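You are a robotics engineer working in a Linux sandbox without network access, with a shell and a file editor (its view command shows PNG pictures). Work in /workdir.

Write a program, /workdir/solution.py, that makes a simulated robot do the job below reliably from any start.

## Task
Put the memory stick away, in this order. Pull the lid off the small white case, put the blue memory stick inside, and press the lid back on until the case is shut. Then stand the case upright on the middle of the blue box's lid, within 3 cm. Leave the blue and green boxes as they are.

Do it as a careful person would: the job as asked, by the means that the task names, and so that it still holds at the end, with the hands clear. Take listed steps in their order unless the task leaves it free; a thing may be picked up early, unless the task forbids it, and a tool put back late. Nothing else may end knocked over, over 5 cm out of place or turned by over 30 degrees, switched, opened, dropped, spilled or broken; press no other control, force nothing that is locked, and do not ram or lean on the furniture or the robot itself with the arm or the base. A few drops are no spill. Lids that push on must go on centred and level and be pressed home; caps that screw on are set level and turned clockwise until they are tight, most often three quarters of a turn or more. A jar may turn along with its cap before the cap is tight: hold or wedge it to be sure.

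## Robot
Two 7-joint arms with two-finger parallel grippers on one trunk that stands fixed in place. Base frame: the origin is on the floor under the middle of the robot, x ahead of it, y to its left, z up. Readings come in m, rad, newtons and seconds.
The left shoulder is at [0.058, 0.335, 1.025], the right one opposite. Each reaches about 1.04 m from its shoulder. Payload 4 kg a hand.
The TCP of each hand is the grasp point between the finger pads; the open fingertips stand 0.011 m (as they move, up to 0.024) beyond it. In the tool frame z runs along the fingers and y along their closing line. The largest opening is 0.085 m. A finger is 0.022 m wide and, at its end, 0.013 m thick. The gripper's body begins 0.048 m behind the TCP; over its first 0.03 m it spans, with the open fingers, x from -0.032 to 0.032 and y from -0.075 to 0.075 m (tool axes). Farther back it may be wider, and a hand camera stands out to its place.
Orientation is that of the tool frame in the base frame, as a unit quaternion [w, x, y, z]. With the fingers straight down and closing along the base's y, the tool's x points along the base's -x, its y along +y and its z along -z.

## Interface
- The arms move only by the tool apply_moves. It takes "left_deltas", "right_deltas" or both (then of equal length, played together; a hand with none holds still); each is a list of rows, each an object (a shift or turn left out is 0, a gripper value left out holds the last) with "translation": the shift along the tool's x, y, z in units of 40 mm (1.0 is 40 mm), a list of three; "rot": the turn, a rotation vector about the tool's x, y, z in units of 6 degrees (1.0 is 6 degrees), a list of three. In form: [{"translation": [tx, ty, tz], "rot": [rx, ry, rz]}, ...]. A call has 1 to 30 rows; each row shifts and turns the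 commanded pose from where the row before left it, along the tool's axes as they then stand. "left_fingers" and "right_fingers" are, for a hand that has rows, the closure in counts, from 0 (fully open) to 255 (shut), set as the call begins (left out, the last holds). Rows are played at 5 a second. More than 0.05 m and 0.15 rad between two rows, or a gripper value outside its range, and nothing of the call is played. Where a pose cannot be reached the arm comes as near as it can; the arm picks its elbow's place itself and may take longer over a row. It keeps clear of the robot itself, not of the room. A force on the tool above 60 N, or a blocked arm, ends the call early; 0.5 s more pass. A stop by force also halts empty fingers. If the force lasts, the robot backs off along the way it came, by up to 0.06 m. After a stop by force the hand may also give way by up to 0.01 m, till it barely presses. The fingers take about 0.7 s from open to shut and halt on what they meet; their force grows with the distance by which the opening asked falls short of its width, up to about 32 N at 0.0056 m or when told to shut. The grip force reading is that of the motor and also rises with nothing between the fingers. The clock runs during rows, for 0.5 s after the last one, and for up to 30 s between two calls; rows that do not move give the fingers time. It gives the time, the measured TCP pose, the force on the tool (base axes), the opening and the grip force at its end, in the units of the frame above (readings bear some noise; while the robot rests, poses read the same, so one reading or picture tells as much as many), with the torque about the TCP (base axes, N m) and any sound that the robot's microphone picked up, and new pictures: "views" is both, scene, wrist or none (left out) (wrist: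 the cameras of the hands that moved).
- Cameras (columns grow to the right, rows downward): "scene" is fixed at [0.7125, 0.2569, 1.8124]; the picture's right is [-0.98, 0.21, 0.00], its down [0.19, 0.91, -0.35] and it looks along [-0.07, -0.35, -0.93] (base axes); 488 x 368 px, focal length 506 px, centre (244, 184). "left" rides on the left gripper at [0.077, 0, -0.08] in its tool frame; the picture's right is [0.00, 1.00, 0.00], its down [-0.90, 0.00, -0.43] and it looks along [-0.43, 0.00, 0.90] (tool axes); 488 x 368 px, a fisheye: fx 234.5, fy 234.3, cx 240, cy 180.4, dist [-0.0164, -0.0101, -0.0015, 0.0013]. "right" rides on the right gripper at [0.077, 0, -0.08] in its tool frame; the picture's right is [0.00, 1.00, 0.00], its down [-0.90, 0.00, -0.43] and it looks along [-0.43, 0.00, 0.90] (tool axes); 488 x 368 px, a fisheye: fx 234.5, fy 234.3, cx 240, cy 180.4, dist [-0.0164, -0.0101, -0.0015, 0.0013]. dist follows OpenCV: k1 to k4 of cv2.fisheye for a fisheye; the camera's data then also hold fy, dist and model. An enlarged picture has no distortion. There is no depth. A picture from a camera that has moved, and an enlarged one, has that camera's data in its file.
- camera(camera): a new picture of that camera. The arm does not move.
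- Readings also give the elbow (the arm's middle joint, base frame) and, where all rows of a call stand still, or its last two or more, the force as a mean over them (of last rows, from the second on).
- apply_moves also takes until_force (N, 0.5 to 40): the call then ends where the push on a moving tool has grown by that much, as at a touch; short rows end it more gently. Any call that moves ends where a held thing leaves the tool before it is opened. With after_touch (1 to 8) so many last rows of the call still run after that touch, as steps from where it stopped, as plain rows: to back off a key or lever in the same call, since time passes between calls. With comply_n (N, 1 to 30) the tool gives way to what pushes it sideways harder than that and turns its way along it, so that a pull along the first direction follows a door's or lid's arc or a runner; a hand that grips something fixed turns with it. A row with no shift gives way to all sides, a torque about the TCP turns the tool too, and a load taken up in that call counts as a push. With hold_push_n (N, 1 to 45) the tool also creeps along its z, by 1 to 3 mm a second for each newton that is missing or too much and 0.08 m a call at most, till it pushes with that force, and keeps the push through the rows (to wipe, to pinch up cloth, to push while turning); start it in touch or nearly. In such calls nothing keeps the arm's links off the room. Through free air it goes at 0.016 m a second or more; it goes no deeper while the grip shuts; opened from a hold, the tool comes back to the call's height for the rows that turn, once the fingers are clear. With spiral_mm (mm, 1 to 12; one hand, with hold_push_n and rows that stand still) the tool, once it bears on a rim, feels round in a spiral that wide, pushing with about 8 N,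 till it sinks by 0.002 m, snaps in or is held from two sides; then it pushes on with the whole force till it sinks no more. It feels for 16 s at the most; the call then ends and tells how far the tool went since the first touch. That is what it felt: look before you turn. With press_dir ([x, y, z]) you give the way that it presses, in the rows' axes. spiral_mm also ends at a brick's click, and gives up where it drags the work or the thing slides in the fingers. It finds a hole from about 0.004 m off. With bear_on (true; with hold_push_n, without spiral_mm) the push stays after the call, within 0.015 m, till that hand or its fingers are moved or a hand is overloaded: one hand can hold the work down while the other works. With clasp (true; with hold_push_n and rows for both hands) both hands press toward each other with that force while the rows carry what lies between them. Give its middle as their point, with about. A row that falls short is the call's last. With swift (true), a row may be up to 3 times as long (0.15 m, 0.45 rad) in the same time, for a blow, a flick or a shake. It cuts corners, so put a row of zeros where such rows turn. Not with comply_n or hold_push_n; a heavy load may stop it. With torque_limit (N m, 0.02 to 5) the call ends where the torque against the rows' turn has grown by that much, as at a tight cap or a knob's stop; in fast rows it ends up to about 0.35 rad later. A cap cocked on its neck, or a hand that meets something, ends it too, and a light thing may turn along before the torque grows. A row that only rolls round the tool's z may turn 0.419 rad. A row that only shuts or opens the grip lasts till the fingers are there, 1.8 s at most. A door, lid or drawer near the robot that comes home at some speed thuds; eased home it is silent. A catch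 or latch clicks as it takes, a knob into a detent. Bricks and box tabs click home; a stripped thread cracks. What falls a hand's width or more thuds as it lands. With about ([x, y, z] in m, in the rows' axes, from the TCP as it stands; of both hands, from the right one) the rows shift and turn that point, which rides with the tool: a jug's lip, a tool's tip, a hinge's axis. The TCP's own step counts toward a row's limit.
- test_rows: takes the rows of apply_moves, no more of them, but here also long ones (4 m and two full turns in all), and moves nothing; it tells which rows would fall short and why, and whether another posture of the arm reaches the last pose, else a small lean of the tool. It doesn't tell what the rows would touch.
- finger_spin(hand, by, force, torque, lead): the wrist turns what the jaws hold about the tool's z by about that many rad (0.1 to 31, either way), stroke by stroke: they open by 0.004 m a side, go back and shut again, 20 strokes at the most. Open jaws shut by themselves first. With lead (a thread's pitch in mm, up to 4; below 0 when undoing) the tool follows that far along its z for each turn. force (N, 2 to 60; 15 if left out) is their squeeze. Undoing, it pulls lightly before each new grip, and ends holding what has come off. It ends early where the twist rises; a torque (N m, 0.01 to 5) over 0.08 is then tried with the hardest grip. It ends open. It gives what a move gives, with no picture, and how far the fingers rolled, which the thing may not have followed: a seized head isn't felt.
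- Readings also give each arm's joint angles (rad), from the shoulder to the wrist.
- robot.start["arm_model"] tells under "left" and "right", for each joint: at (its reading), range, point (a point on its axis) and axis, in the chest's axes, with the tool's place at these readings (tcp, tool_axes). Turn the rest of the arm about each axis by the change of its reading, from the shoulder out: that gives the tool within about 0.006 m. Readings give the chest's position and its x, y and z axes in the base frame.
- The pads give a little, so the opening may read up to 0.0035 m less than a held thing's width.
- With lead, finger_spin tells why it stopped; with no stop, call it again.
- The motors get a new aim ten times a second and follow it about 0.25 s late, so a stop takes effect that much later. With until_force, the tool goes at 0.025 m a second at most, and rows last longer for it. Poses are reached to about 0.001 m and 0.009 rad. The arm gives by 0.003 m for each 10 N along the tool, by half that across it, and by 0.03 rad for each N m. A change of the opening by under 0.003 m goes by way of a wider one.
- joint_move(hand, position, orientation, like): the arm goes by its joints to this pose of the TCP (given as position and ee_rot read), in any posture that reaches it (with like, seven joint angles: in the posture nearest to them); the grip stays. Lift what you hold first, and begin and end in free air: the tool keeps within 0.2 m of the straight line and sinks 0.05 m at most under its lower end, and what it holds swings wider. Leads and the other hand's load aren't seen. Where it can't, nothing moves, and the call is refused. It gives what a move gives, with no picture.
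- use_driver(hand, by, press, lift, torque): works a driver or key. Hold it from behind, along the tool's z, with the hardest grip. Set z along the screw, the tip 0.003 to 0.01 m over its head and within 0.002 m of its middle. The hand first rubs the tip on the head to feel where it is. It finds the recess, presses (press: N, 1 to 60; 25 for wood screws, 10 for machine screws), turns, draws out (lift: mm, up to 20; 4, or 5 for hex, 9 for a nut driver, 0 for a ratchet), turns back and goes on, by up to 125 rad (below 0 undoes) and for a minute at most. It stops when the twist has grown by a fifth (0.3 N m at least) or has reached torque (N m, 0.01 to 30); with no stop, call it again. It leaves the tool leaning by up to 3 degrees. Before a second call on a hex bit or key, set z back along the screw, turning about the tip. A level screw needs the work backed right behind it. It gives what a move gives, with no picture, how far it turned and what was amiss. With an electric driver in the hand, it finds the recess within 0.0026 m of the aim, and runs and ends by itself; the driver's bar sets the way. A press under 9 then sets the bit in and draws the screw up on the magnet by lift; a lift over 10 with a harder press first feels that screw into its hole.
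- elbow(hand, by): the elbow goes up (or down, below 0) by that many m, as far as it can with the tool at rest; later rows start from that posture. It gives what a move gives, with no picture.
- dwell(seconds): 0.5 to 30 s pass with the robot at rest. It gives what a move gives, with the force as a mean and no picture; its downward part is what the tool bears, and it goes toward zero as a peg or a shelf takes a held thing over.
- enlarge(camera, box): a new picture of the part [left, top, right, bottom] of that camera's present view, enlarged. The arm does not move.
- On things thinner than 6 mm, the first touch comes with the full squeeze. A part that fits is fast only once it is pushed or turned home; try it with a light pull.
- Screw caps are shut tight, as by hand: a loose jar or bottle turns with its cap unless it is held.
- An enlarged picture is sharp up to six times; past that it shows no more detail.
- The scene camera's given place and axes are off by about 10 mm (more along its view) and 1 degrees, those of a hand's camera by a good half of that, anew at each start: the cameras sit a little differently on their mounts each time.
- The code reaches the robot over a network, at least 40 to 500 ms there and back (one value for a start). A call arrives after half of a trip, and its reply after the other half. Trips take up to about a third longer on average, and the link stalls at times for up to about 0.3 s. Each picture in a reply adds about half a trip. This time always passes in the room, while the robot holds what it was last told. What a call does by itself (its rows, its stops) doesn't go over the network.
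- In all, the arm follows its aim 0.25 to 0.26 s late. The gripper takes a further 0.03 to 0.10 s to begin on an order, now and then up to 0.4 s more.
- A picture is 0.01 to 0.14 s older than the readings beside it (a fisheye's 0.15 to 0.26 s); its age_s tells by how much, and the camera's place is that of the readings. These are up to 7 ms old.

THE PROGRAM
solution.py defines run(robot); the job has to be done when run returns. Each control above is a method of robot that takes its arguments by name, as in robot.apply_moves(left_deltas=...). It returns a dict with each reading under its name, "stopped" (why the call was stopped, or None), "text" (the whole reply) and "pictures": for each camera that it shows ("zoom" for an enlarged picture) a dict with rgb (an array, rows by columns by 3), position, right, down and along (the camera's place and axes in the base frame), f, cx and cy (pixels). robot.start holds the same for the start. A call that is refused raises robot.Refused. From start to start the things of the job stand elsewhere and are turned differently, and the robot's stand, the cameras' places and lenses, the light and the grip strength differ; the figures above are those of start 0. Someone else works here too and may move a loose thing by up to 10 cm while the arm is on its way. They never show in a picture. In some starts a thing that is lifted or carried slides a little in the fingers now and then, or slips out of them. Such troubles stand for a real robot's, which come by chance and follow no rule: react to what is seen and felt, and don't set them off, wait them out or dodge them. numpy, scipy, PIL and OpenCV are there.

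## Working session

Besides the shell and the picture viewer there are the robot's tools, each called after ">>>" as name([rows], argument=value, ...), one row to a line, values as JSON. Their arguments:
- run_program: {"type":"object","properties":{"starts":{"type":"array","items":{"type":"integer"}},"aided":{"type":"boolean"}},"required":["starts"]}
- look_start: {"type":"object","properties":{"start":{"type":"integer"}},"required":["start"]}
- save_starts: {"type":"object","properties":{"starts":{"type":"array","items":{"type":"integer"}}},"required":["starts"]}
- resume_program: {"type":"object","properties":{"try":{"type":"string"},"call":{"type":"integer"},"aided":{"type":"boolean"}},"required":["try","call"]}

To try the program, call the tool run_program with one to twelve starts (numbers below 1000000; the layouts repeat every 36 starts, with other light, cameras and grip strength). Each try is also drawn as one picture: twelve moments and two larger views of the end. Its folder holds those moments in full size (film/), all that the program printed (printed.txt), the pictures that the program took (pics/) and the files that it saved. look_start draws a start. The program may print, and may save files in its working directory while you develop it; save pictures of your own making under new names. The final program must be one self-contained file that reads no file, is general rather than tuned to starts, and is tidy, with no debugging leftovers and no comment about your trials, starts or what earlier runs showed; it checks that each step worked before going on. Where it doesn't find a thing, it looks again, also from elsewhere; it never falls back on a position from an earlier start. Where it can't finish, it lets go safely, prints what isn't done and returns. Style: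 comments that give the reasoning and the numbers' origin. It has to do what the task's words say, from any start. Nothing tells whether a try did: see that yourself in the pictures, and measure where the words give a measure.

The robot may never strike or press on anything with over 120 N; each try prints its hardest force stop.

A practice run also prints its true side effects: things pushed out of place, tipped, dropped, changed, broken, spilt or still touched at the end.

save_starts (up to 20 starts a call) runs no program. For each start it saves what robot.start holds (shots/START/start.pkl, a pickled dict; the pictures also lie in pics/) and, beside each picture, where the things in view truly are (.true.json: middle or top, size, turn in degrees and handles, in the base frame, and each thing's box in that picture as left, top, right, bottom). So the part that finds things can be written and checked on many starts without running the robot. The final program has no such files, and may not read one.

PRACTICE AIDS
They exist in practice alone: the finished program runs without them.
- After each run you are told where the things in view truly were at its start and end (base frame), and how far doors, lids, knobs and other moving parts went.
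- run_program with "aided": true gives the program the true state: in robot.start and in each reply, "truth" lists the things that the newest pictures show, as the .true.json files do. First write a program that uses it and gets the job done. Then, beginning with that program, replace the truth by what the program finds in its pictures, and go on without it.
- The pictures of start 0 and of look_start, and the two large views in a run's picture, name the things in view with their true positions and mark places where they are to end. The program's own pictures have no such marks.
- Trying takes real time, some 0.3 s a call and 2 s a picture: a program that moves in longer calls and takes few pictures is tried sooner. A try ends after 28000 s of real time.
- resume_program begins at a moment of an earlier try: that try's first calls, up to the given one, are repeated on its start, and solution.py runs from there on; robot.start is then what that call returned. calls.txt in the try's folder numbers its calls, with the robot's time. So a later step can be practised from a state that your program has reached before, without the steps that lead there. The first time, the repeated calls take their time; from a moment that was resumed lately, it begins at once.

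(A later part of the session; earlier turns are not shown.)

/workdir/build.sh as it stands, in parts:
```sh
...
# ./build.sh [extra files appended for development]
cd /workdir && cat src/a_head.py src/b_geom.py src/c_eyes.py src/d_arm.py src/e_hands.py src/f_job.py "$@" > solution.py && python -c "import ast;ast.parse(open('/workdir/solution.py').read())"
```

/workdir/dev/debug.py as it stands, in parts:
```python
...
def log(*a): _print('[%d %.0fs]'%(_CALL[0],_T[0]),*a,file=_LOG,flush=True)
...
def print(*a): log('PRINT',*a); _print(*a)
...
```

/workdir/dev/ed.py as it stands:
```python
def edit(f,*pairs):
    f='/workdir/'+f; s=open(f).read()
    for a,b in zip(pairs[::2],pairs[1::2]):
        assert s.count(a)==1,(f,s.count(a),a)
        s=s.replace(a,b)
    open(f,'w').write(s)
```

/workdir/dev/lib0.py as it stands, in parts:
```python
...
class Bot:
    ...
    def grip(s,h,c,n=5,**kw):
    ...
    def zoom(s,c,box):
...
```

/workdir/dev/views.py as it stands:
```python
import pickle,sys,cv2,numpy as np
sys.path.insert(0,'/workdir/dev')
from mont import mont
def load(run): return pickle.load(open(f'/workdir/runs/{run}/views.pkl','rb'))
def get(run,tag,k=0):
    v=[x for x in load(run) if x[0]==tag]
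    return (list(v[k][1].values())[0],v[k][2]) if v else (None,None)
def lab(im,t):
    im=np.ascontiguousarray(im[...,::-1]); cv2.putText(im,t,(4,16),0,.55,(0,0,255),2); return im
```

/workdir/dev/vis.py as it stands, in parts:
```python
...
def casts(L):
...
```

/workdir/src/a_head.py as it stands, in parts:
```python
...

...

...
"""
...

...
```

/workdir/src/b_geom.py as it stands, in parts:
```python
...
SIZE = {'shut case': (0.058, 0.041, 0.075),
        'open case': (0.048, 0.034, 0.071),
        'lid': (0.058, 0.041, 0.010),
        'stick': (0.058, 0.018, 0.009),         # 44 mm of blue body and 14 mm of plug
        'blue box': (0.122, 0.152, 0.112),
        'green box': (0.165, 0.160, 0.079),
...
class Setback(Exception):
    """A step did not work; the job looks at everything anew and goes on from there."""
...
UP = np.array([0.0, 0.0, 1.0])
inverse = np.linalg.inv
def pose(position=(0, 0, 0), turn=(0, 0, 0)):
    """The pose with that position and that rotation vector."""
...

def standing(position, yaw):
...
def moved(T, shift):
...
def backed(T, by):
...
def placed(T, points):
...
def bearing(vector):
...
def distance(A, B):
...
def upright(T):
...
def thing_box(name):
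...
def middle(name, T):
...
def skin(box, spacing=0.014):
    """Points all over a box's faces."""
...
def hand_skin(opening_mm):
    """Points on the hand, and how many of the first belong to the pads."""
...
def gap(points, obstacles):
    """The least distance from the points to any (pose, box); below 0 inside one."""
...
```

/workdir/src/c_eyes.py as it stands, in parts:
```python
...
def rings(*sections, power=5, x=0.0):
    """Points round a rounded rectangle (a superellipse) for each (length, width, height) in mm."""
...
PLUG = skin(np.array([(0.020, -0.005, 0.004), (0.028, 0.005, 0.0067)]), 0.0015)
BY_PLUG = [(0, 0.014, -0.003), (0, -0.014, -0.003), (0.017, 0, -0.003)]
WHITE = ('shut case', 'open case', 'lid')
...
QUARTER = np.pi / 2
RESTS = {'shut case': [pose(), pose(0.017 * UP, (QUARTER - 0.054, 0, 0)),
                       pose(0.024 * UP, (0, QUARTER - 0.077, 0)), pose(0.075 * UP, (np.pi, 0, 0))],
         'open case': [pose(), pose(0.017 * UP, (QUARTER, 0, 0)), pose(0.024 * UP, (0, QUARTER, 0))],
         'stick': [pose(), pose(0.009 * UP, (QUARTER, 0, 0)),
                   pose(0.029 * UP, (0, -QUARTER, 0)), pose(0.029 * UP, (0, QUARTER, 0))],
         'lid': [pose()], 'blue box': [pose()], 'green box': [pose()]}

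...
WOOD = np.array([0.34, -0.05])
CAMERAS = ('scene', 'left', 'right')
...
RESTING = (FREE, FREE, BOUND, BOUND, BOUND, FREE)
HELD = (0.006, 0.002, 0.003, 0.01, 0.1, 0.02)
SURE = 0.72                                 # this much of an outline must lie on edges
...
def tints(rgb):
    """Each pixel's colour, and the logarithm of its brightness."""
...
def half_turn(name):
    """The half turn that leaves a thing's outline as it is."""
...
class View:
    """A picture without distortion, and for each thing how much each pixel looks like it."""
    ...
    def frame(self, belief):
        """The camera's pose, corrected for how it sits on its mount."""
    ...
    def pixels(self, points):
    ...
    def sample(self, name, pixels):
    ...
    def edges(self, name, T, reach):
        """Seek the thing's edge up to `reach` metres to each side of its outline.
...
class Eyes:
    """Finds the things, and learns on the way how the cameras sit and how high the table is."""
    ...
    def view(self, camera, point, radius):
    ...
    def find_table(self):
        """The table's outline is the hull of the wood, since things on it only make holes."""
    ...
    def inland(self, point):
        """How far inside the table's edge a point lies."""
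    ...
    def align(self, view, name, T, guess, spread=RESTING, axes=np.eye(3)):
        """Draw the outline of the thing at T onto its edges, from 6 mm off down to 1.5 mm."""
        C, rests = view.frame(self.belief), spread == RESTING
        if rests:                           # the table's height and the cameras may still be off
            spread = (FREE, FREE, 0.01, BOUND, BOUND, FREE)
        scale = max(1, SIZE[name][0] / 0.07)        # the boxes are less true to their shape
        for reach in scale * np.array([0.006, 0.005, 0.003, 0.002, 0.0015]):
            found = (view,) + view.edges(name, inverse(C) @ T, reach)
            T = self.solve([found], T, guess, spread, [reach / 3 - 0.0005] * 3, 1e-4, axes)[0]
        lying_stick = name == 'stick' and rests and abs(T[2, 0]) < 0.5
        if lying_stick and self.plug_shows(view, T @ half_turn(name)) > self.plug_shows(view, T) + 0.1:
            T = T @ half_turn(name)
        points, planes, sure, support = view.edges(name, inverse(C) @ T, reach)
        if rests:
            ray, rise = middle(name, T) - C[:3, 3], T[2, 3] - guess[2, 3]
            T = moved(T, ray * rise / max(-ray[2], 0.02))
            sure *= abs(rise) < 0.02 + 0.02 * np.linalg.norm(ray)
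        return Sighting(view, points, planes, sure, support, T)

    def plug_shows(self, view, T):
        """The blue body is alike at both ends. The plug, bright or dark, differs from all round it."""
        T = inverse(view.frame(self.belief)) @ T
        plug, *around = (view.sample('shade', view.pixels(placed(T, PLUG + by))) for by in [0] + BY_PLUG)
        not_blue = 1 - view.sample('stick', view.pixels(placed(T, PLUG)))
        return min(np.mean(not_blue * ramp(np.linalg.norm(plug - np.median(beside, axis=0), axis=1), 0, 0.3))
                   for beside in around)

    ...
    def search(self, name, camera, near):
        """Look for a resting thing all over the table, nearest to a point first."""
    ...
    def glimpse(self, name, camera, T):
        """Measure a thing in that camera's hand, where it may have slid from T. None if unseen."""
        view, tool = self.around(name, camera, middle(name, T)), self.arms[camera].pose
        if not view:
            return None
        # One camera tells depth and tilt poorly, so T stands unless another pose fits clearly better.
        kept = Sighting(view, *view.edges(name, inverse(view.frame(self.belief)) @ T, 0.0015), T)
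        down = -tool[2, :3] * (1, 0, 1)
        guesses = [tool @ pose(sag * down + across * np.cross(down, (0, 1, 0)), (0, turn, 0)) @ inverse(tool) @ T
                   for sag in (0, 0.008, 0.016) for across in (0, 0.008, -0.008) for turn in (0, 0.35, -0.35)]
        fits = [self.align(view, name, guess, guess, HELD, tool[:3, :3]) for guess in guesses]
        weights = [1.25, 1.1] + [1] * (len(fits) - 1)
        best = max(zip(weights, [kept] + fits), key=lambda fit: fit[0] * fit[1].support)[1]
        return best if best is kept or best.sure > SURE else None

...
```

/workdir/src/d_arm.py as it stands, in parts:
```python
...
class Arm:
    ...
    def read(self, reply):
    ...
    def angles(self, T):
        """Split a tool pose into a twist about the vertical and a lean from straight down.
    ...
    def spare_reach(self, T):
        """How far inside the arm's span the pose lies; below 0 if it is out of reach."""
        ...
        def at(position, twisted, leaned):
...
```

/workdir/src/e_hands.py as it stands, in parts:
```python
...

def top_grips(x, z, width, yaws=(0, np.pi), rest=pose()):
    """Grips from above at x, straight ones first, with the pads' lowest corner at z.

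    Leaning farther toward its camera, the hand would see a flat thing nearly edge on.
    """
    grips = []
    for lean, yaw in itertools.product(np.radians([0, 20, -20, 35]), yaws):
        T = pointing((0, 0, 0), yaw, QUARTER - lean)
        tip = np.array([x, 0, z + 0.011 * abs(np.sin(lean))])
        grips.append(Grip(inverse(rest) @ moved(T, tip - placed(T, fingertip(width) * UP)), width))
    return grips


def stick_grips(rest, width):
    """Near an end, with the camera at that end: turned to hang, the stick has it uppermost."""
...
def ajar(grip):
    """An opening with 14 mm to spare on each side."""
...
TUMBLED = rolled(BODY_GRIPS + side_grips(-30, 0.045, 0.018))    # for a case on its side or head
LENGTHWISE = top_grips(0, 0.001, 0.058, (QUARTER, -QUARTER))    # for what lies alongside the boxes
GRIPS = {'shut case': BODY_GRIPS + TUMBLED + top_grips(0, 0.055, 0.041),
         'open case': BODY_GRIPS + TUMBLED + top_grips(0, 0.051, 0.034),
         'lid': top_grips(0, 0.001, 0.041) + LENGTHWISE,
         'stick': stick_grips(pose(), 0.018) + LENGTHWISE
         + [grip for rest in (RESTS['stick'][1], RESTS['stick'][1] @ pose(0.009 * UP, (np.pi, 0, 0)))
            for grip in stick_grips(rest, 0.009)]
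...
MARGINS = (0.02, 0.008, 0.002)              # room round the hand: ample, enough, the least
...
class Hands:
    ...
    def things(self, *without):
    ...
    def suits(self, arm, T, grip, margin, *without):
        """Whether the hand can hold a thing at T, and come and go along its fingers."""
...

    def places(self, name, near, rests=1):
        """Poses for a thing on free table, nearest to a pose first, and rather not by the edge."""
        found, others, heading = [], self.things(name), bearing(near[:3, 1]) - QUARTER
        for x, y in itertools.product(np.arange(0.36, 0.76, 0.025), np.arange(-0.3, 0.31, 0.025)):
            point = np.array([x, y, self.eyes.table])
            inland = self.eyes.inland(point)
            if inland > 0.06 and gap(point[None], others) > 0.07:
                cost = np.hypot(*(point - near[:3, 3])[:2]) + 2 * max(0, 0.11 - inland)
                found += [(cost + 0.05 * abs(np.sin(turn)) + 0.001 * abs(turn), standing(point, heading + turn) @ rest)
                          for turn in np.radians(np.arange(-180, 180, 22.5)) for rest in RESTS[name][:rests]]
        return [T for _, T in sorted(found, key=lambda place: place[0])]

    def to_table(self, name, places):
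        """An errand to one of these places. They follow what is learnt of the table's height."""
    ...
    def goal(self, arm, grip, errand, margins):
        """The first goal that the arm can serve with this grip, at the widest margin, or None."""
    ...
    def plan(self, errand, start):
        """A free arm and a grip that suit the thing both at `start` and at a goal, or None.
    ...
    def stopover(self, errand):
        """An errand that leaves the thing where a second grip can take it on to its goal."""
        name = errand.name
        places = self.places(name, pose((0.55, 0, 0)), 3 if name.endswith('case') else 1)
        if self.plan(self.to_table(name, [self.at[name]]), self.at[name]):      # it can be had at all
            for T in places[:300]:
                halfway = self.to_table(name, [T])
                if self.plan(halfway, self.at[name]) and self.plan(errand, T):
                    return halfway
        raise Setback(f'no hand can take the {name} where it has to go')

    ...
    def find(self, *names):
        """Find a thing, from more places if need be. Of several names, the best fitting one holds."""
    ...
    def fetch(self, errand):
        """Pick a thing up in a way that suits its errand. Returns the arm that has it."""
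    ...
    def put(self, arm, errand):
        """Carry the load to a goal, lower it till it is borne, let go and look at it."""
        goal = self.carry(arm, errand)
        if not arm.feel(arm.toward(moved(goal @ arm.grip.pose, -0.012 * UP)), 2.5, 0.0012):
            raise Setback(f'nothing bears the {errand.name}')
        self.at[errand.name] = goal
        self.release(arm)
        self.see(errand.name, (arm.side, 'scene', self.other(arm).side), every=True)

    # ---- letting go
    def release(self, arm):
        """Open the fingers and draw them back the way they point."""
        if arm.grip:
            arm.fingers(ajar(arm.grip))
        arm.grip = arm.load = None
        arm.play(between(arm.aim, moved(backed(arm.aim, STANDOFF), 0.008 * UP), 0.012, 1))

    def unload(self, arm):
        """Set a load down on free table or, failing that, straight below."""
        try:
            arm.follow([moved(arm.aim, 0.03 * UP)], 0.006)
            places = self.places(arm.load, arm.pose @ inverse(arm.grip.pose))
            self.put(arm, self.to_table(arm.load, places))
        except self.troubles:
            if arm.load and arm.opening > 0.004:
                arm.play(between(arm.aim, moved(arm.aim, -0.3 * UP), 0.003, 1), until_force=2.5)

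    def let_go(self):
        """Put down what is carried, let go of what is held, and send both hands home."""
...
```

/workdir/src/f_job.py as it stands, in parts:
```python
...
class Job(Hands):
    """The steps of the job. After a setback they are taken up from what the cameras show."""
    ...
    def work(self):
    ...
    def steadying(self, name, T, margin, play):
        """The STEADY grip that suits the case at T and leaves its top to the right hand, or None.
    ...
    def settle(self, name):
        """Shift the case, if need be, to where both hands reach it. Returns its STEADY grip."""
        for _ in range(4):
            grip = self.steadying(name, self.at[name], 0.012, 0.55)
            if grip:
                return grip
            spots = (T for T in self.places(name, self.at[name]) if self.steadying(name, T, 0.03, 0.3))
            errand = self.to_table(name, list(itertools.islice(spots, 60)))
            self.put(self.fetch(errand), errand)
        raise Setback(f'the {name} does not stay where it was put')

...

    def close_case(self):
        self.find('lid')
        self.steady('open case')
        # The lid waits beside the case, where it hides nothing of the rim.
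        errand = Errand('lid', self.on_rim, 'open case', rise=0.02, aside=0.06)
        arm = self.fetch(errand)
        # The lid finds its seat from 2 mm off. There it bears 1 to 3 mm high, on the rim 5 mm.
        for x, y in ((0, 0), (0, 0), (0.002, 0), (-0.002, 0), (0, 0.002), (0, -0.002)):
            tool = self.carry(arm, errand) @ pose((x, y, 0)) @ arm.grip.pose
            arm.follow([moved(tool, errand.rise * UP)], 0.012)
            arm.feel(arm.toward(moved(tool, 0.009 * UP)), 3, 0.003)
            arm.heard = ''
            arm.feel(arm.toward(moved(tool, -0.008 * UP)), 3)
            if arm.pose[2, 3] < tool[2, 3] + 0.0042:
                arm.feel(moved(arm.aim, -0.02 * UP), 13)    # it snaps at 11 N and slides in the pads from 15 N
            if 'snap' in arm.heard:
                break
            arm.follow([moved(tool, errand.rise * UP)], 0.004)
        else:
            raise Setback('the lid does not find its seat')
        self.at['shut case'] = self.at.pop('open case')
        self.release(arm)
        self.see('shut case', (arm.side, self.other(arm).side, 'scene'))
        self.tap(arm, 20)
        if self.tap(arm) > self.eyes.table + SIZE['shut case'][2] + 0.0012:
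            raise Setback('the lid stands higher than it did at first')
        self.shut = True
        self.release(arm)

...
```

```bash
cd /workdir/dev && python - <<'EOF'
from ed import edit
edit('src/c_eyes.py',
"HELD = (0.006, 0.002, 0.003, 0.01, 0.1, 0.02)","HELD = (0.006, 0.002, 0.003, 0.01, 0.03, 0.02)",
'''                   for sag in (0, 0.008, 0.016) for across in (0, 0.008, -0.008) for turn in (0, 0.35, -0.35)]
''','''                   for sag, across, turn in itertools.product(
                       (0, 0.008, 0.016), (0, 0.008, -0.008), (0, 0.15, -0.15, 0.35, -0.35))]
''',
"weights = [1.25, 1.1] + [1] * (len(fits) - 1)","weights = [1.6, 1.4] + [1] * (len(fits) - 1)",
"BY_PLUG = [","LID_RIM, LID_HOLLOW = rings((53.2, 37, 9.5)), rings((47, 31, 9.5))     # seen on an upturned lid\nBY_PLUG = [",
"RESTS = {","OVERTURNED = pose(SIZE['lid'][2] * UP, (np.pi, 0, 0))\nRESTS = {",
'''        lying_stick = name == 'stick' and rests and abs(T[2, 0]) < 0.5
        if lying_stick and self.plug_shows(view, T @ half_turn(name)) > self.plug_shows(view, T) + 0.1:
            T = T @ half_turn(name)
        points, planes, sure, support = view.edges(name, inverse(C) @ T, reach)
        if rests:
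            ray, rise = middle(name, T) - C[:3, 3], T[2, 3] - guess[2, 3]
''','''        rise = T[2, 3] - guess[2, 3]
        if rests:
            T = self.right_way_round(view, name, T)
        points, planes, sure, support = view.edges(name, inverse(C) @ T, reach)
        if rests:
            ray = middle(name, T) - C[:3, 3]
''',
'''    def plug_shows(self''','''    def right_way_round(self, view, name, T):
        """Outlines do not tell the stick's ends or the lid's faces apart. In doubt T stands."""
        if name == 'stick' and abs(T[2, 0]) < 0.5:
            if self.plug_shows(view, T @ half_turn(name)) > self.plug_shows(view, T) + 0.1:
                return T @ half_turn(name)
        elif name == 'lid':
            face = inverse(view.frame(self.belief)) @ (T if upright(T) else T @ OVERTURNED)
            rim, hollow = (view.sample('shade', view.pixels(placed(face, ring)))[:, 2] for ring in (LID_RIM, LID_HOLLOW))
            contrast = np.median(rim - hollow)      # about 0.15 if the hollow is up, else 0
            if contrast > 0.06 if upright(T) else contrast < 0.03:
                return T @ OVERTURNED
        return T

    def plug_shows(self''')
EOF
cat > t13.py <<'EOF'
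# ring contrast on lid views
from vis import *
import re,json,os
def thumb(f): return cv2.resize(cv2.imread(f),(24,24),interpolation=cv2.INTER_AREA).astype(float)
for d in ['020_start17','020_start9','020_start11','019_start4','019_start13','020_start14','020_start7']:
    d='/workdir/runs/'+d; cast={}; TH={f:thumb(f) for f in glob.glob(d+'/pics/*zoom.png')}
    for f in glob.glob(d+'/v*.pkl'): x=pickle.load(open(f,'rb')); cast[x[1]]=x[2]; b=x[3] if abs(x[3][18]-.785)<.0007 else globals().get('b')
    R={True:[],False:[]}
    for l in open(d+'/log.txt'):
        m=re.search(r'\[(\d+) .*(check|search) lid (\w+) v(\d+) sure (\S+) \[ *(\S+) +(\S+) *\] z(\S+) yaw (\S+) tilt',l)
        if not m or m[3] not in cast: continue
        t=thumb(d+'/v%03d.jpg'%int(m[4])); f=min(TH,key=lambda k:abs(TH[k]-t).mean())[:-4]
        pic=json.load(open(f+'.json')); pic['rgb']=cv2.imread(f+'.png')[...,::-1].copy(); v=View(pic,m[3],cast[m[3]])
        E=Eyes.__new__(Eyes); E.belief=b; E.certainty=np.eye(19)*1e6; E.at={}; C=[]
        def rw(view,name,T):
            face=inverse(view.frame(b))@T; rim,hol=(view.sample('shade',view.pixels(placed(face,r)))[:,2] for r in(LID_RIM,LID_HOLLOW)); C.append(np.median(rim-hol)); return T
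        E.right_way_round=rw; T=standing([float(m[6]),float(m[7]),float(m[8])],np.radians(float(m[9]))); E.align(v,'lid',T,T)
        R['tilt 180' in l].append('%s%d'%(m[3][0],round(100*C[0])))
    print(d[-8:],'up',*R[False][:22],'| over',*R[True][:24])
EOF
python t13.py
```

```text
_start17 up r0 s-1 l-2 r0 r0 r2 r1 r-1 r-2 r19 s19 l21 r19 s20 l21 r15 r19 r21 r15 r16 | over s18 l9 r28 s19 l9 r23 r20 l-1 r21 r16 r16 r15 r18 s19 l21 r21 s19 l21 r15 r19 r20 r15 r15 r13
0_start9 up r0 s0 l0 r1 r-1 r0 r-2 r0 r-1 s0 l0 r-1 s0 l0 r1 r1 l0 r1 r3 r2 r-1 | over
_start11 up s0 l-1 r1 s0 l-1 r0 r0 l0 r3 r-2 r-1 r-2 | over
9_start4 up s1 l2 r-1 s1 l2 r-1 r-1 s1 r2 r-1 r-2 r-5 | over
_start13 up r0 s0 l1 r2 r0 l-1 r2 r0 r3 r-4 | over
_start14 up r0 s0 l0 r0 r0 s0 r2 r0 r0 r0 | over
0_start7 up r0 s1 l-1 l-1 r0 r0 s0 l-1 r4 r1 r1 r0 | over
```

```bash
cd /workdir/dev && python - <<'EOF'
from ed import edit
edit('src/c_eyes.py',"if contrast > 0.06 if upright(T) else contrast < 0.03:","if contrast > 0.08 if upright(T) else contrast < 0.04:",
"about 0.15 if the hollow","about 0.17 if the hollow",
"'lid': [pose()], 'blue box'","'lid': [pose(), OVERTURNED], 'blue box'")
edit('src/e_hands.py',
"def top_grips(x, z, width, yaws=(0, np.pi), rest=pose()):","def top_grips(x, z, width, yaws=(0, np.pi), rest=pose(), leans=(0, 20, -20, 35)):",
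"np.radians([0, 20, -20, 35]), yaws)","np.radians(leans), yaws)",
"LENGTHWISE = top_grips(0, 0.001, 0.058, (QUARTER, -QUARTER))    # for what lies alongside the boxes\n",
"""ENDS = (QUARTER, -QUARTER)                  # a grip on the two ends suits what lies alongside the boxes
TIPPING = [top_grips(x, 0.001, 0.041, [yaw], OVERTURNED, [60])[0] for x, yaw in ((-0.007, 0), (0.007, np.pi))]
""",
"""         'lid': top_grips(0, 0.001, 0.041) + LENGTHWISE,
         'stick': stick_grips(pose(), 0.018) + LENGTHWISE
""","""         'lid': [grip for rest in RESTS['lid'] for grip in top_grips(0, 0.001, 0.041, rest=rest)
                 + top_grips(0, 0.001, 0.058, ENDS, rest)] + TIPPING,
         'stick': stick_grips(pose(), 0.018) + top_grips(0, 0.001, 0.058, ENDS)
""",
"def places(self, name, near, rests=1):","def places(self, name, near, rests=(pose(),)):",
'''                found += [(cost + 0.05 * abs(np.sin(turn)) + 0.001 * abs(turn), standing(point, heading + turn) @ rest)
                          for turn in np.radians(np.arange(-180, 180, 22.5)) for rest in RESTS[name][:rests]]
        return [T for _, T in sorted(found, key=lambda place: place[0])]
''','''                found += [(cost + 0.05 * abs(np.sin(turn)) + 0.001 * abs(turn), standing(point, heading + turn))
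                          for turn in np.radians(np.arange(-180, 180, 22.5))]
        return [T @ rest for rest in rests for _, T in sorted(found, key=lambda place: place[0])]
''',
'''        name = errand.name
        places = self.places(name, pose((0.55, 0, 0)), 3 if name.endswith('case') else 1)
        if self.plan(self.to_table(name, [self.at[name]]), self.at[name]):      # it can be had at all
            for T in places[:300]:
                halfway = self.to_table(name, [T])
                if self.plan(halfway, self.at[name]) and self.plan(errand, T):
                    return halfway
''','''        name, margin = errand.name, MARGINS[1]
        ways = list(itertools.product((self.left, self.right), GRIPS[name]))
        first = [(arm, grip) for arm, grip in ways if self.suits(arm, self.at[name], grip, MARGINS[2], name)]
        second = [(arm, grip) for arm, grip in ways if self.goal(arm, grip, errand, [margin]) is not None]
        for T in self.places(name, pose((0.55, 0, 0)), RESTS[name][:1 if name == 'stick' else 3]):
            if all(any(self.suits(arm, T, grip, margin, name) for arm, grip in leg) for leg in (first, second)):
                return self.to_table(name, [T])
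''',
"self.places(arm.load, arm.pose @ inverse(arm.grip.pose))\n","self.places(arm.load, arm.pose @ inverse(arm.grip.pose), RESTS[arm.load][:3])\n")
edit('src/f_job.py',
'''    def close_case(self):
        self.find('lid')
''','''    def turn_lid_over(self):
        """No grip can turn an upturned lid all the way. So it is stood on its end and let tip.

        Its weight takes it over from 13 degrees past upright; it is let go at 25.
        """
        leaning = pose(turn=(0, np.radians(115), 0)) @ pose((-0.029, 0, -SIZE['lid'][2])) @ OVERTURNED
        errand = self.to_table('lid', self.places('lid', self.at['lid'], [leaning, leaning @ half_turn('lid')]))
        self.put(self.fetch(errand), errand)
        if not upright(self.at['lid']):
            raise Setback('the lid still lies upside down')

    def close_case(self):
        self.find('lid')
        if not upright(self.at['lid']):
            self.turn_lid_over()
''')
EOF
cat > sim.py <<'EOF'
# planning only: the arms go where they are told and the eyes know the truth
import sys,pickle,json,time,types,traceback
exec(''.join(open('/workdir/src/'+f).read() for f in('a_head.py','b_geom.py','c_eyes.py','d_arm.py','e_hands.py','f_job.py')))
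class Refused(Exception): pass
def make(n,mode,seed):
    start=pickle.load(open(f'/workdir/shots/{n}/start.pkl','rb')); tr={}
    for c in CAMERAS:
        for t in json.load(open(f'/workdir/shots/{n}/pics/000_{c}.true.json'))['things']: tr[t['name']]=t
    J=Job(types.SimpleNamespace(start=start,Refused=Refused,camera=lambda camera:start)); E=J.eyes; E.belief[18]=.785
    tint,b=tints(start['pictures']['scene']['rgb'][120:260,170:330]); E.casts['scene']=np.median(tint[(b>np.percentile(b,60))&(b<np.percentile(b,90))],0)-WOOD; E.find_table()
    c=np.array(tr['small case']['centre'])*(1,1,0)+.785*UP; s=tr['usb stick']
    W={'shut case':standing(c,np.radians(107)),'blue box':standing(c+(.15,-.134,.079),np.radians(112)),'green box':standing(c+(.155,-.154,0),np.radians(112)),
       'button':pose(c+(.2,.2,0)),'stick':standing(np.array(s['centre'])*(1,1,0)+.785*UP,np.radians(s['yaw']))}
    rng=np.random.default_rng(seed); J.L=[]
    def scatter(name,r,rests,yaw):
        for _ in range(500):
            T0=J.at[name]; T=standing((T0[:3,3]+rng.uniform(-r,r,3))*(1,1,0)+.785*UP,bearing(T0[:3,0])+rng.uniform(-yaw,yaw))@rests[rng.integers(len(rests))]
            if distance(T,T0)<r+.08 and E.inland(middle(name,T))>.025 and gap(placed(T,skin(thing_box(name))),J.things(name))>.012: J.at[name]=T; J.L.append('%s at %s yaw %.0f z %.1f'%(name,np.round(T[:2,3],3),np.degrees(bearing(T[:3,0])),T[2,2])); return
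    J.at.update(W)
    if mode=='moved': scatter('shut case',.075,[pose()],.2); scatter('stick',.075,[pose()],3)
    if mode=='stick': scatter('stick',.1,RESTS['stick'],3)
    if mode=='tumbled': scatter('shut case',.1,RESTS['shut case'][1:],3); J.shut=J.filled=J.touched=True; del J.at['stick']
    if mode=='open': J.at['open case']=J.at.pop('shut case'); scatter('open case',.1,RESTS['open case'][1:],3); J.at['lid']=pose((.63,-.1,.785)); scatter('lid',.1,[pose()],3); J.touched=True
    if mode=='lid':
        J.at['open case']=J.at.pop('shut case'); J.at['lid']=pose((.6,-.03,.785)); J.at['open case']=next(T for T in J.places('open case',J.at['open case']) if J.steadying('open case',T,.03,.3)); del J.at['stick']
        scatter('lid',.15,RESTS['lid'][1:],3); J.touched=True
    def locate(name,cams,every=False):
        if name=='lid' and name in J.at and abs(J.at[name][2,2])<.9:
            T=J.at[name]; J.at[name]=standing(middle(name,T)*(1,1,0)+.785*UP,bearing(T[:3,1])-QUARTER)
        return float(name in J.at)
    E.locate=locate; E.glimpse=lambda *a:None; E.stick_inside=lambda c:True; E.touched_table=lambda h:None; J.tap=lambda *a:.86
    for arm in(J.left,J.right):
        def play(poses,opening=None,arm=arm,**k):
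            arm.pose=arm.aim=poses[-1]; arm.heard='snap'; w=placed(arm.pose,(0,0,-.31)); d=w-arm.shoulder; L=np.linalg.norm(d); a=(.42**2-.31**2+L*L)/2/L
            u=UP-.6*arm.inward*np.array([0,1,0])*np.hypot(*arm.pose[:2,2]); u=u-d*(u@d)/L/L; arm.elbow=arm.shoulder+d*a/L+u/np.linalg.norm(u)*np.sqrt(max(.42**2-a*a,0))
            if opening is not None: arm.opening=opening or (arm.grip.width if arm.grip else 0)
        arm.play=play; arm.wait=arm.raise_elbow=lambda:None; arm.can_follow=lambda p:True; arm.wound_up=lambda:False
        arm.feel=lambda T,f,s=0,arm=arm:(arm.play([moved(T,{2.5:.012,3:.0}.get(f,0)*UP)]),f!=4)[1]
        arm.unwind=lambda arm=arm:(J.L.append('UNWIND'),arm.play([arm.home]))
    g=J.grasp
    def grasp(arm,name,grip): J.L.append('%s:%s#%s'%(arm.side[0],name[:5],''.join(str(i) for i,h in enumerate(GRIPS[name]) if h is grip))); return g(arm,name,grip)
    J.grasp=grasp; return J
def one(a):
    J=make(*a); t=time.process_time(); ok=False
    for k in range(3):
        try: J.work(); ok=True; break
        except Setback as s: J.L.append('!'+str(s)); J.let_go()
    return a,ok,J.L,time.process_time()-t
if __name__=='__main__':
    import multiprocessing as mp
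    for mode in sys.argv[1].split(','):
        jobs=[(n,mode,n+100*k) for n in (map(int,sys.argv[3].split(',')) if len(sys.argv)>3 else range(36)) for k in range(int(sys.argv[2]))]
        R=mp.Pool(2).map(one,jobs,1); print(mode,sum(r[1] for r in R),'of',len(R),'cpu mean %.0f max %.0f'%(np.mean([r[3] for r in R]),max(r[3] for r in R)))
        for a,ok,L,t in R:
            if not ok or any(l[0] in'!U' for l in L) or len(sys.argv)>3: print(' ',a[0],a[2],ok,'%.0fs'%t,' '.join(dict.fromkeys(L))[:230])
EOF
OMP_NUM_THREADS=1 timeout 570 python sim.py plain 1
```

```text
plain 35 of 36 cpu mean 17 max 63
  19 19 False 63s !no hand can take the shut case where it has to go
```

```bash
cd /workdir/dev && grep -m3 "grasp \|carried" ../runs/019_start19/log.txt | cut -c1-120; cat > t14.py <<'EOF'
from sim import *
J=make(19,'plain',0); name='shut case'; T=J.at[name]
for arm in(J.left,J.right):
  for i,g in enumerate(GRIPS[name]):
    P=T@g.pose; pts=placed(P,hand_skin(round(ajar(g)*1000))[0])
    if pts[:,2].min()>.785 and min(arm.spare_reach(P),arm.spare_reach(backed(P,.07)))>-.06:
        print(arm.side,i,'reach %.3f %.3f'%(arm.spare_reach(P),arm.spare_reach(backed(P,.07))),'tw %.0f'%np.degrees(arm.angles(P)[0]),{k[:5]:round(min(gap(placed(backed(P,b),hand_skin(round(ajar(g)*1000))[0]),[(S,thing_box(k))]) for b in(0,.07)),3) for k,S in J.at.items() if k!=name})
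spots=[S for S in J.places(name,T) if J.steadying(name,S,.03,.3)]; print(len(spots),[(np.round(S[:2,3],2).tolist(),round(np.degrees(bearing(S[:3,0])))) for S in spots[:40:2]])
EOF
python t14.py | sed 's/np.float64//g'
```

```text
[32 36s] grasp left shut case grip [1] [0.741 0.14  0.814] az -73 pitch 30
[51 69s]  carried shut case [ 0.661 -0.083  0.815] az -96 pitch 29
[56 79s] grasp left shut case grip [] [ 0.662 -0.088  0.822] az -95 pitch 17
left 1 reach 0.105 0.116 tw -57 {'blue ': (0.123), 'green': (0.112), 'butto': (0.05), 'stick': (0.09)}
left 3 reach 0.202 0.186 tw 35 {'blue ': (0.078), 'green': (0.068), 'butto': (0.127), 'stick': (0.037)}
left 5 reach 0.101 0.112 tw -57 {'blue ': (0.114), 'green': (0.106), 'butto': (0.05), 'stick': (0.088)}
left 7 reach 0.205 0.181 tw 35 {'blue ': (0.077), 'green': (0.067), 'butto': (0.122), 'stick': (0.017)}
left 20 reach -0.020 -0.037 tw 124 {'blue ': (0.062), 'green': (0.095), 'butto': (0.073), 'stick': (0.128)}
left 21 reach -0.020 -0.037 tw -56 {'blue ': (0.027), 'green': (0.074), 'butto': (0.073), 'stick': (0.128)}
left 23 reach 0.039 0.033 tw -56 {'blue ': (0.064), 'green': (0.106), 'butto': (0.059), 'stick': (0.127)}
left 24 reach 0.039 0.033 tw 124 {'blue ': (0.1), 'green': (0.106), 'butto': (0.059), 'stick': (0.127)}
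left 27 reach 0.075 0.076 tw -57 {'blue ': (0.097), 'green': (0.109), 'butto': (0.051), 'stick': (0.124)}
right 3 reach 0.156 0.212 tw -17 {'blue ': (0.078), 'green': (0.068), 'butto': (0.127), 'stick': (0.037)}
right 7 reach 0.166 0.197 tw -17 {'blue ': (0.077), 'green': (0.067), 'butto': (0.122), 'stick': (0.017)}
0 []
```

```bash
cd /workdir/dev && python - <<'EOF'
from ed import edit
edit('src/e_hands.py',
'''    # ---- letting go
''','''    def shift(self, name, places):
        errand = self.to_table(name, places)
        self.put(self.fetch(errand), errand)

    # ---- letting go
''')
edit('src/f_job.py',
'''            spots = (T for T in self.places(name, self.at[name]) if self.steadying(name, T, 0.03, 0.3))
            errand = self.to_table(name, list(itertools.islice(spots, 60)))
            self.put(self.fetch(errand), errand)
''','''            places = self.places(name, self.at[name])
            spots = (T for room in ((0.03, 0.3), (0.02, 0.42)) for T in places if self.steadying(name, T, *room))
            spots = list(itertools.islice(spots, 60))
            loose = sorted({'stick', 'lid'} & set(self.at), key=lambda thing: -self.at[thing][1, 3])
            if spots or not loose:
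                self.shift(name, spots)
            else:                           # what lies in the left hand's way goes to the right
                self.shift(loose[0], self.places(loose[0], pose((0.6, -0.3, 0)), RESTS[loose[0]][:2]))
''',
'''        errand = self.to_table('lid', self.places('lid', self.at['lid'], [leaning, leaning @ half_turn('lid')]))
        self.put(self.fetch(errand), errand)
''','''        self.shift('lid', self.places('lid', self.at['lid'], [leaning, leaning @ half_turn('lid')]))
''')
EOF
export OMP_NUM_THREADS=1; timeout 60 python sim.py plain 1 19; timeout 500 python sim.py lid 1 0,1,2,3,4,5,6,7,8,9,10,11
```

```text
plain 0 of 1 cpu mean 14 max 14
  19 19 False 14s l:shut #1 l:shut # r:shut # !the right hand cannot bring the lid to its place !the lid is nowhere to be seen
```

```bash
cd /workdir && ls && wc -l src/* && cat build.sh && cat src/a_head.py src/b_geom.py
```

```text
build.sh
dev
pics
runs
shots
solution.py
src
start0
   19 src/a_head.py
  152 src/b_geom.py
  534 src/c_eyes.py
  155 src/d_arm.py
  356 src/e_hands.py
  249 src/f_job.py
 1465 total
#!/bin/sh
# ./build.sh [extra files appended for development]
cd /workdir && cat src/a_head.py src/b_geom.py src/c_eyes.py src/d_arm.py src/e_hands.py src/f_job.py "$@" > solution.py && python -c "import ast;ast.parse(open('/workdir/solution.py').read())"
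"""Put the memory stick into the white case, shut the case and stand it on the blue box.

The left hand holds the case from the side, on the table, at a spot that both arms reach.
The right hand pulls the lid off and lays it down, lowers the stick in, and presses the lid
back on. The left hand then stands the case on the blue box. Every grasp follows a fresh
look, and every step is checked by sight, touch or sound.

Lengths are in metres, angles in radians, forces in newtons. A pose is a 4x4 matrix in the
base frame.
"""
import collections
import functools
import itertools

import cv2
import numpy as np
from scipy.linalg import block_diag
from scipy.spatial.transform import Rotation


# ---------------------------------------------------------------------------- the things
# A thing's frame has its origin in the middle of its underside, x along its length (for the
# stick: toward the plug) and z up. Sizes are those of the things themselves.
SIZE = {'shut case': (0.058, 0.041, 0.075),
        'open case': (0.048, 0.034, 0.071),
        'lid': (0.058, 0.041, 0.010),
        'stick': (0.058, 0.018, 0.009),         # 44 mm of blue body and 14 mm of plug
        'blue box': (0.122, 0.152, 0.112),
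        'green box': (0.165, 0.160, 0.079),
        'button': (0.200, 0.200, 0.110)}        # room for the stop button's box at any turn
LID_SEAT = SIZE['shut case'][2] - SIZE['lid'][2]


class Setback(Exception):
    """A step did not work; the job looks at everything anew and goes on from there."""


# ---------------------------------------------------------------------------- poses
UP = np.array([0.0, 0.0, 1.0])
inverse = np.linalg.inv


def pose(position=(0, 0, 0), turn=(0, 0, 0)):
    """The pose with that position and that rotation vector."""
    T = np.eye(4)
    T[:3, :3] = cv2.Rodrigues(np.array(turn, float))[0]
    T[:3, 3] = position
    return T


def standing(position, yaw):
    return pose(position, yaw * UP)


def pointing(position, azimuth, pitch=np.pi / 2):
    """A tool pose with the fingers `pitch` below level and the camera toward `azimuth`."""
    return standing(position, azimuth) @ pose(turn=(0, np.pi / 2 - pitch, 0)).T @ pose(turn=(np.pi, 0, 0))


def moved(T, shift):
    return pose(shift) @ T


def backed(T, by):
    return T @ pose((0, 0, -by))


def placed(T, points):
    return np.asarray(points) @ T[:3, :3].T + T[:3, 3]


def turn_of(T):
    return Rotation.from_matrix(T[:3, :3]).as_rotvec()


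def bearing(vector):
    return np.arctan2(vector[1], vector[0])


def wrapped(angle):
    return (angle + np.pi) % (2 * np.pi) - np.pi


def distance(A, B):
    return np.linalg.norm(A[:3, 3] - B[:3, 3])


def angle(A, B):
    return np.linalg.norm(turn_of(inverse(A) @ B))


def upright(T):
    return T[2, 2] > np.cos(np.radians(12))


def between(A, B, step, turn):
    """Poses from A (left out) to B, at most `step` and `turn` apart."""
    rotation = turn_of(inverse(A) @ B)
    count = max(1, int(np.ceil(max(distance(A, B) / step, np.linalg.norm(rotation) / turn))))
    return [moved(A @ pose(turn=rotation * s), (B[:3, 3] - A[:3, 3]) * s)
            for s in np.arange(1, count + 1) / count]


def divided(start, path, step, turn):
    return [T for A, B in zip([start] + path, path) for T in between(A, B, step, turn)]


# ---------------------------------------------------------------------------- clearance
def fingertip(opening):
    """How far the tips stand beyond the TCP: on their 57 mm links, 11 mm open to 24 mm shut."""
    return 0.024 - 0.057 + np.sqrt(0.057 ** 2 - (opening / 2 - 0.005) ** 2)


def hand_boxes(opening):
    """The hand as boxes (low corner, high corner) in the tool frame; the two pads come first.

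    Pads and palm follow the data sheet; the rest is measured on the hand.
    """
    tip, half = fingertip(opening), opening / 2
    pads = [((-0.011, half, tip - 0.040), (0.011, half + 0.013, tip)),
            ((-0.011, -half - 0.013, tip - 0.040), (0.011, -half, tip))]
    return np.array(pads + [
        ((-0.014, -half - 0.033, tip - 0.066), (0.014, -half, tip - 0.040)),    # knuckles
        ((-0.014, half, tip - 0.066), (0.014, half + 0.033, tip - 0.040)),
        ((-0.020, -half - 0.012, -0.070), (0.020, half + 0.012, tip - 0.052)),  # inner links
        ((-0.014, -0.075, -0.095), (0.014, 0.075, -0.040)),                     # outer links
        ((-0.032, -0.040, -0.090), (0.032, 0.040, -0.048)),                     # palm
        ((-0.053, -0.053, -0.180), (0.053, 0.053, -0.080)),                     # housing
        ((-0.048, -0.048, -0.350), (0.048, 0.048, -0.180)),                     # wrist
        ((0.030, -0.016, -0.110), (0.092, 0.016, -0.072)),                      # camera
        ((0.040, -0.046, -0.175), (0.070, 0.046, -0.140))])                     # sensor bar


def thing_box(name):
    x, y, z = SIZE[name]
    return np.array([(-x / 2, -y / 2, 0), (x / 2, y / 2, z)])


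def middle(name, T):
    return placed(T, SIZE[name][2] / 2 * UP)


def top(name, T):
    return placed(T, SIZE[name][2] * UP)


def skin(box, spacing=0.014):
    """Points all over a box's faces."""
    axes = [np.linspace(a, b, int(np.ceil((b - a) / spacing)) + 1) for a, b in zip(*box)]
    grid = np.stack(np.meshgrid(*axes), -1).reshape(-1, 3)
    return grid[((grid == box[0]) | (grid == box[1])).any(axis=1)]


@functools.lru_cache(maxsize=None)
def hand_skin(opening_mm):
    """Points on the hand, and how many of the first belong to the pads."""
    parts = [skin(box) for box in hand_boxes(opening_mm / 1000)]
    return np.vstack(parts), len(parts[0]) + len(parts[1])


def gap(points, obstacles):
    """The least distance from the points to any (pose, box); below 0 inside one."""
    least = 1.0
    for T, (low, high) in obstacles:
        outside = np.abs((points - T[:3, 3]) @ T[:3, :3] - (low + high) / 2) - (high - low) / 2
        near = outside[outside.max(axis=1) < least]
        if len(near):
            lengths = np.linalg.norm(np.maximum(near, 0), axis=1) + np.minimum(near.max(axis=1), 0)
            least = min(least, lengths.min())
    return least
```

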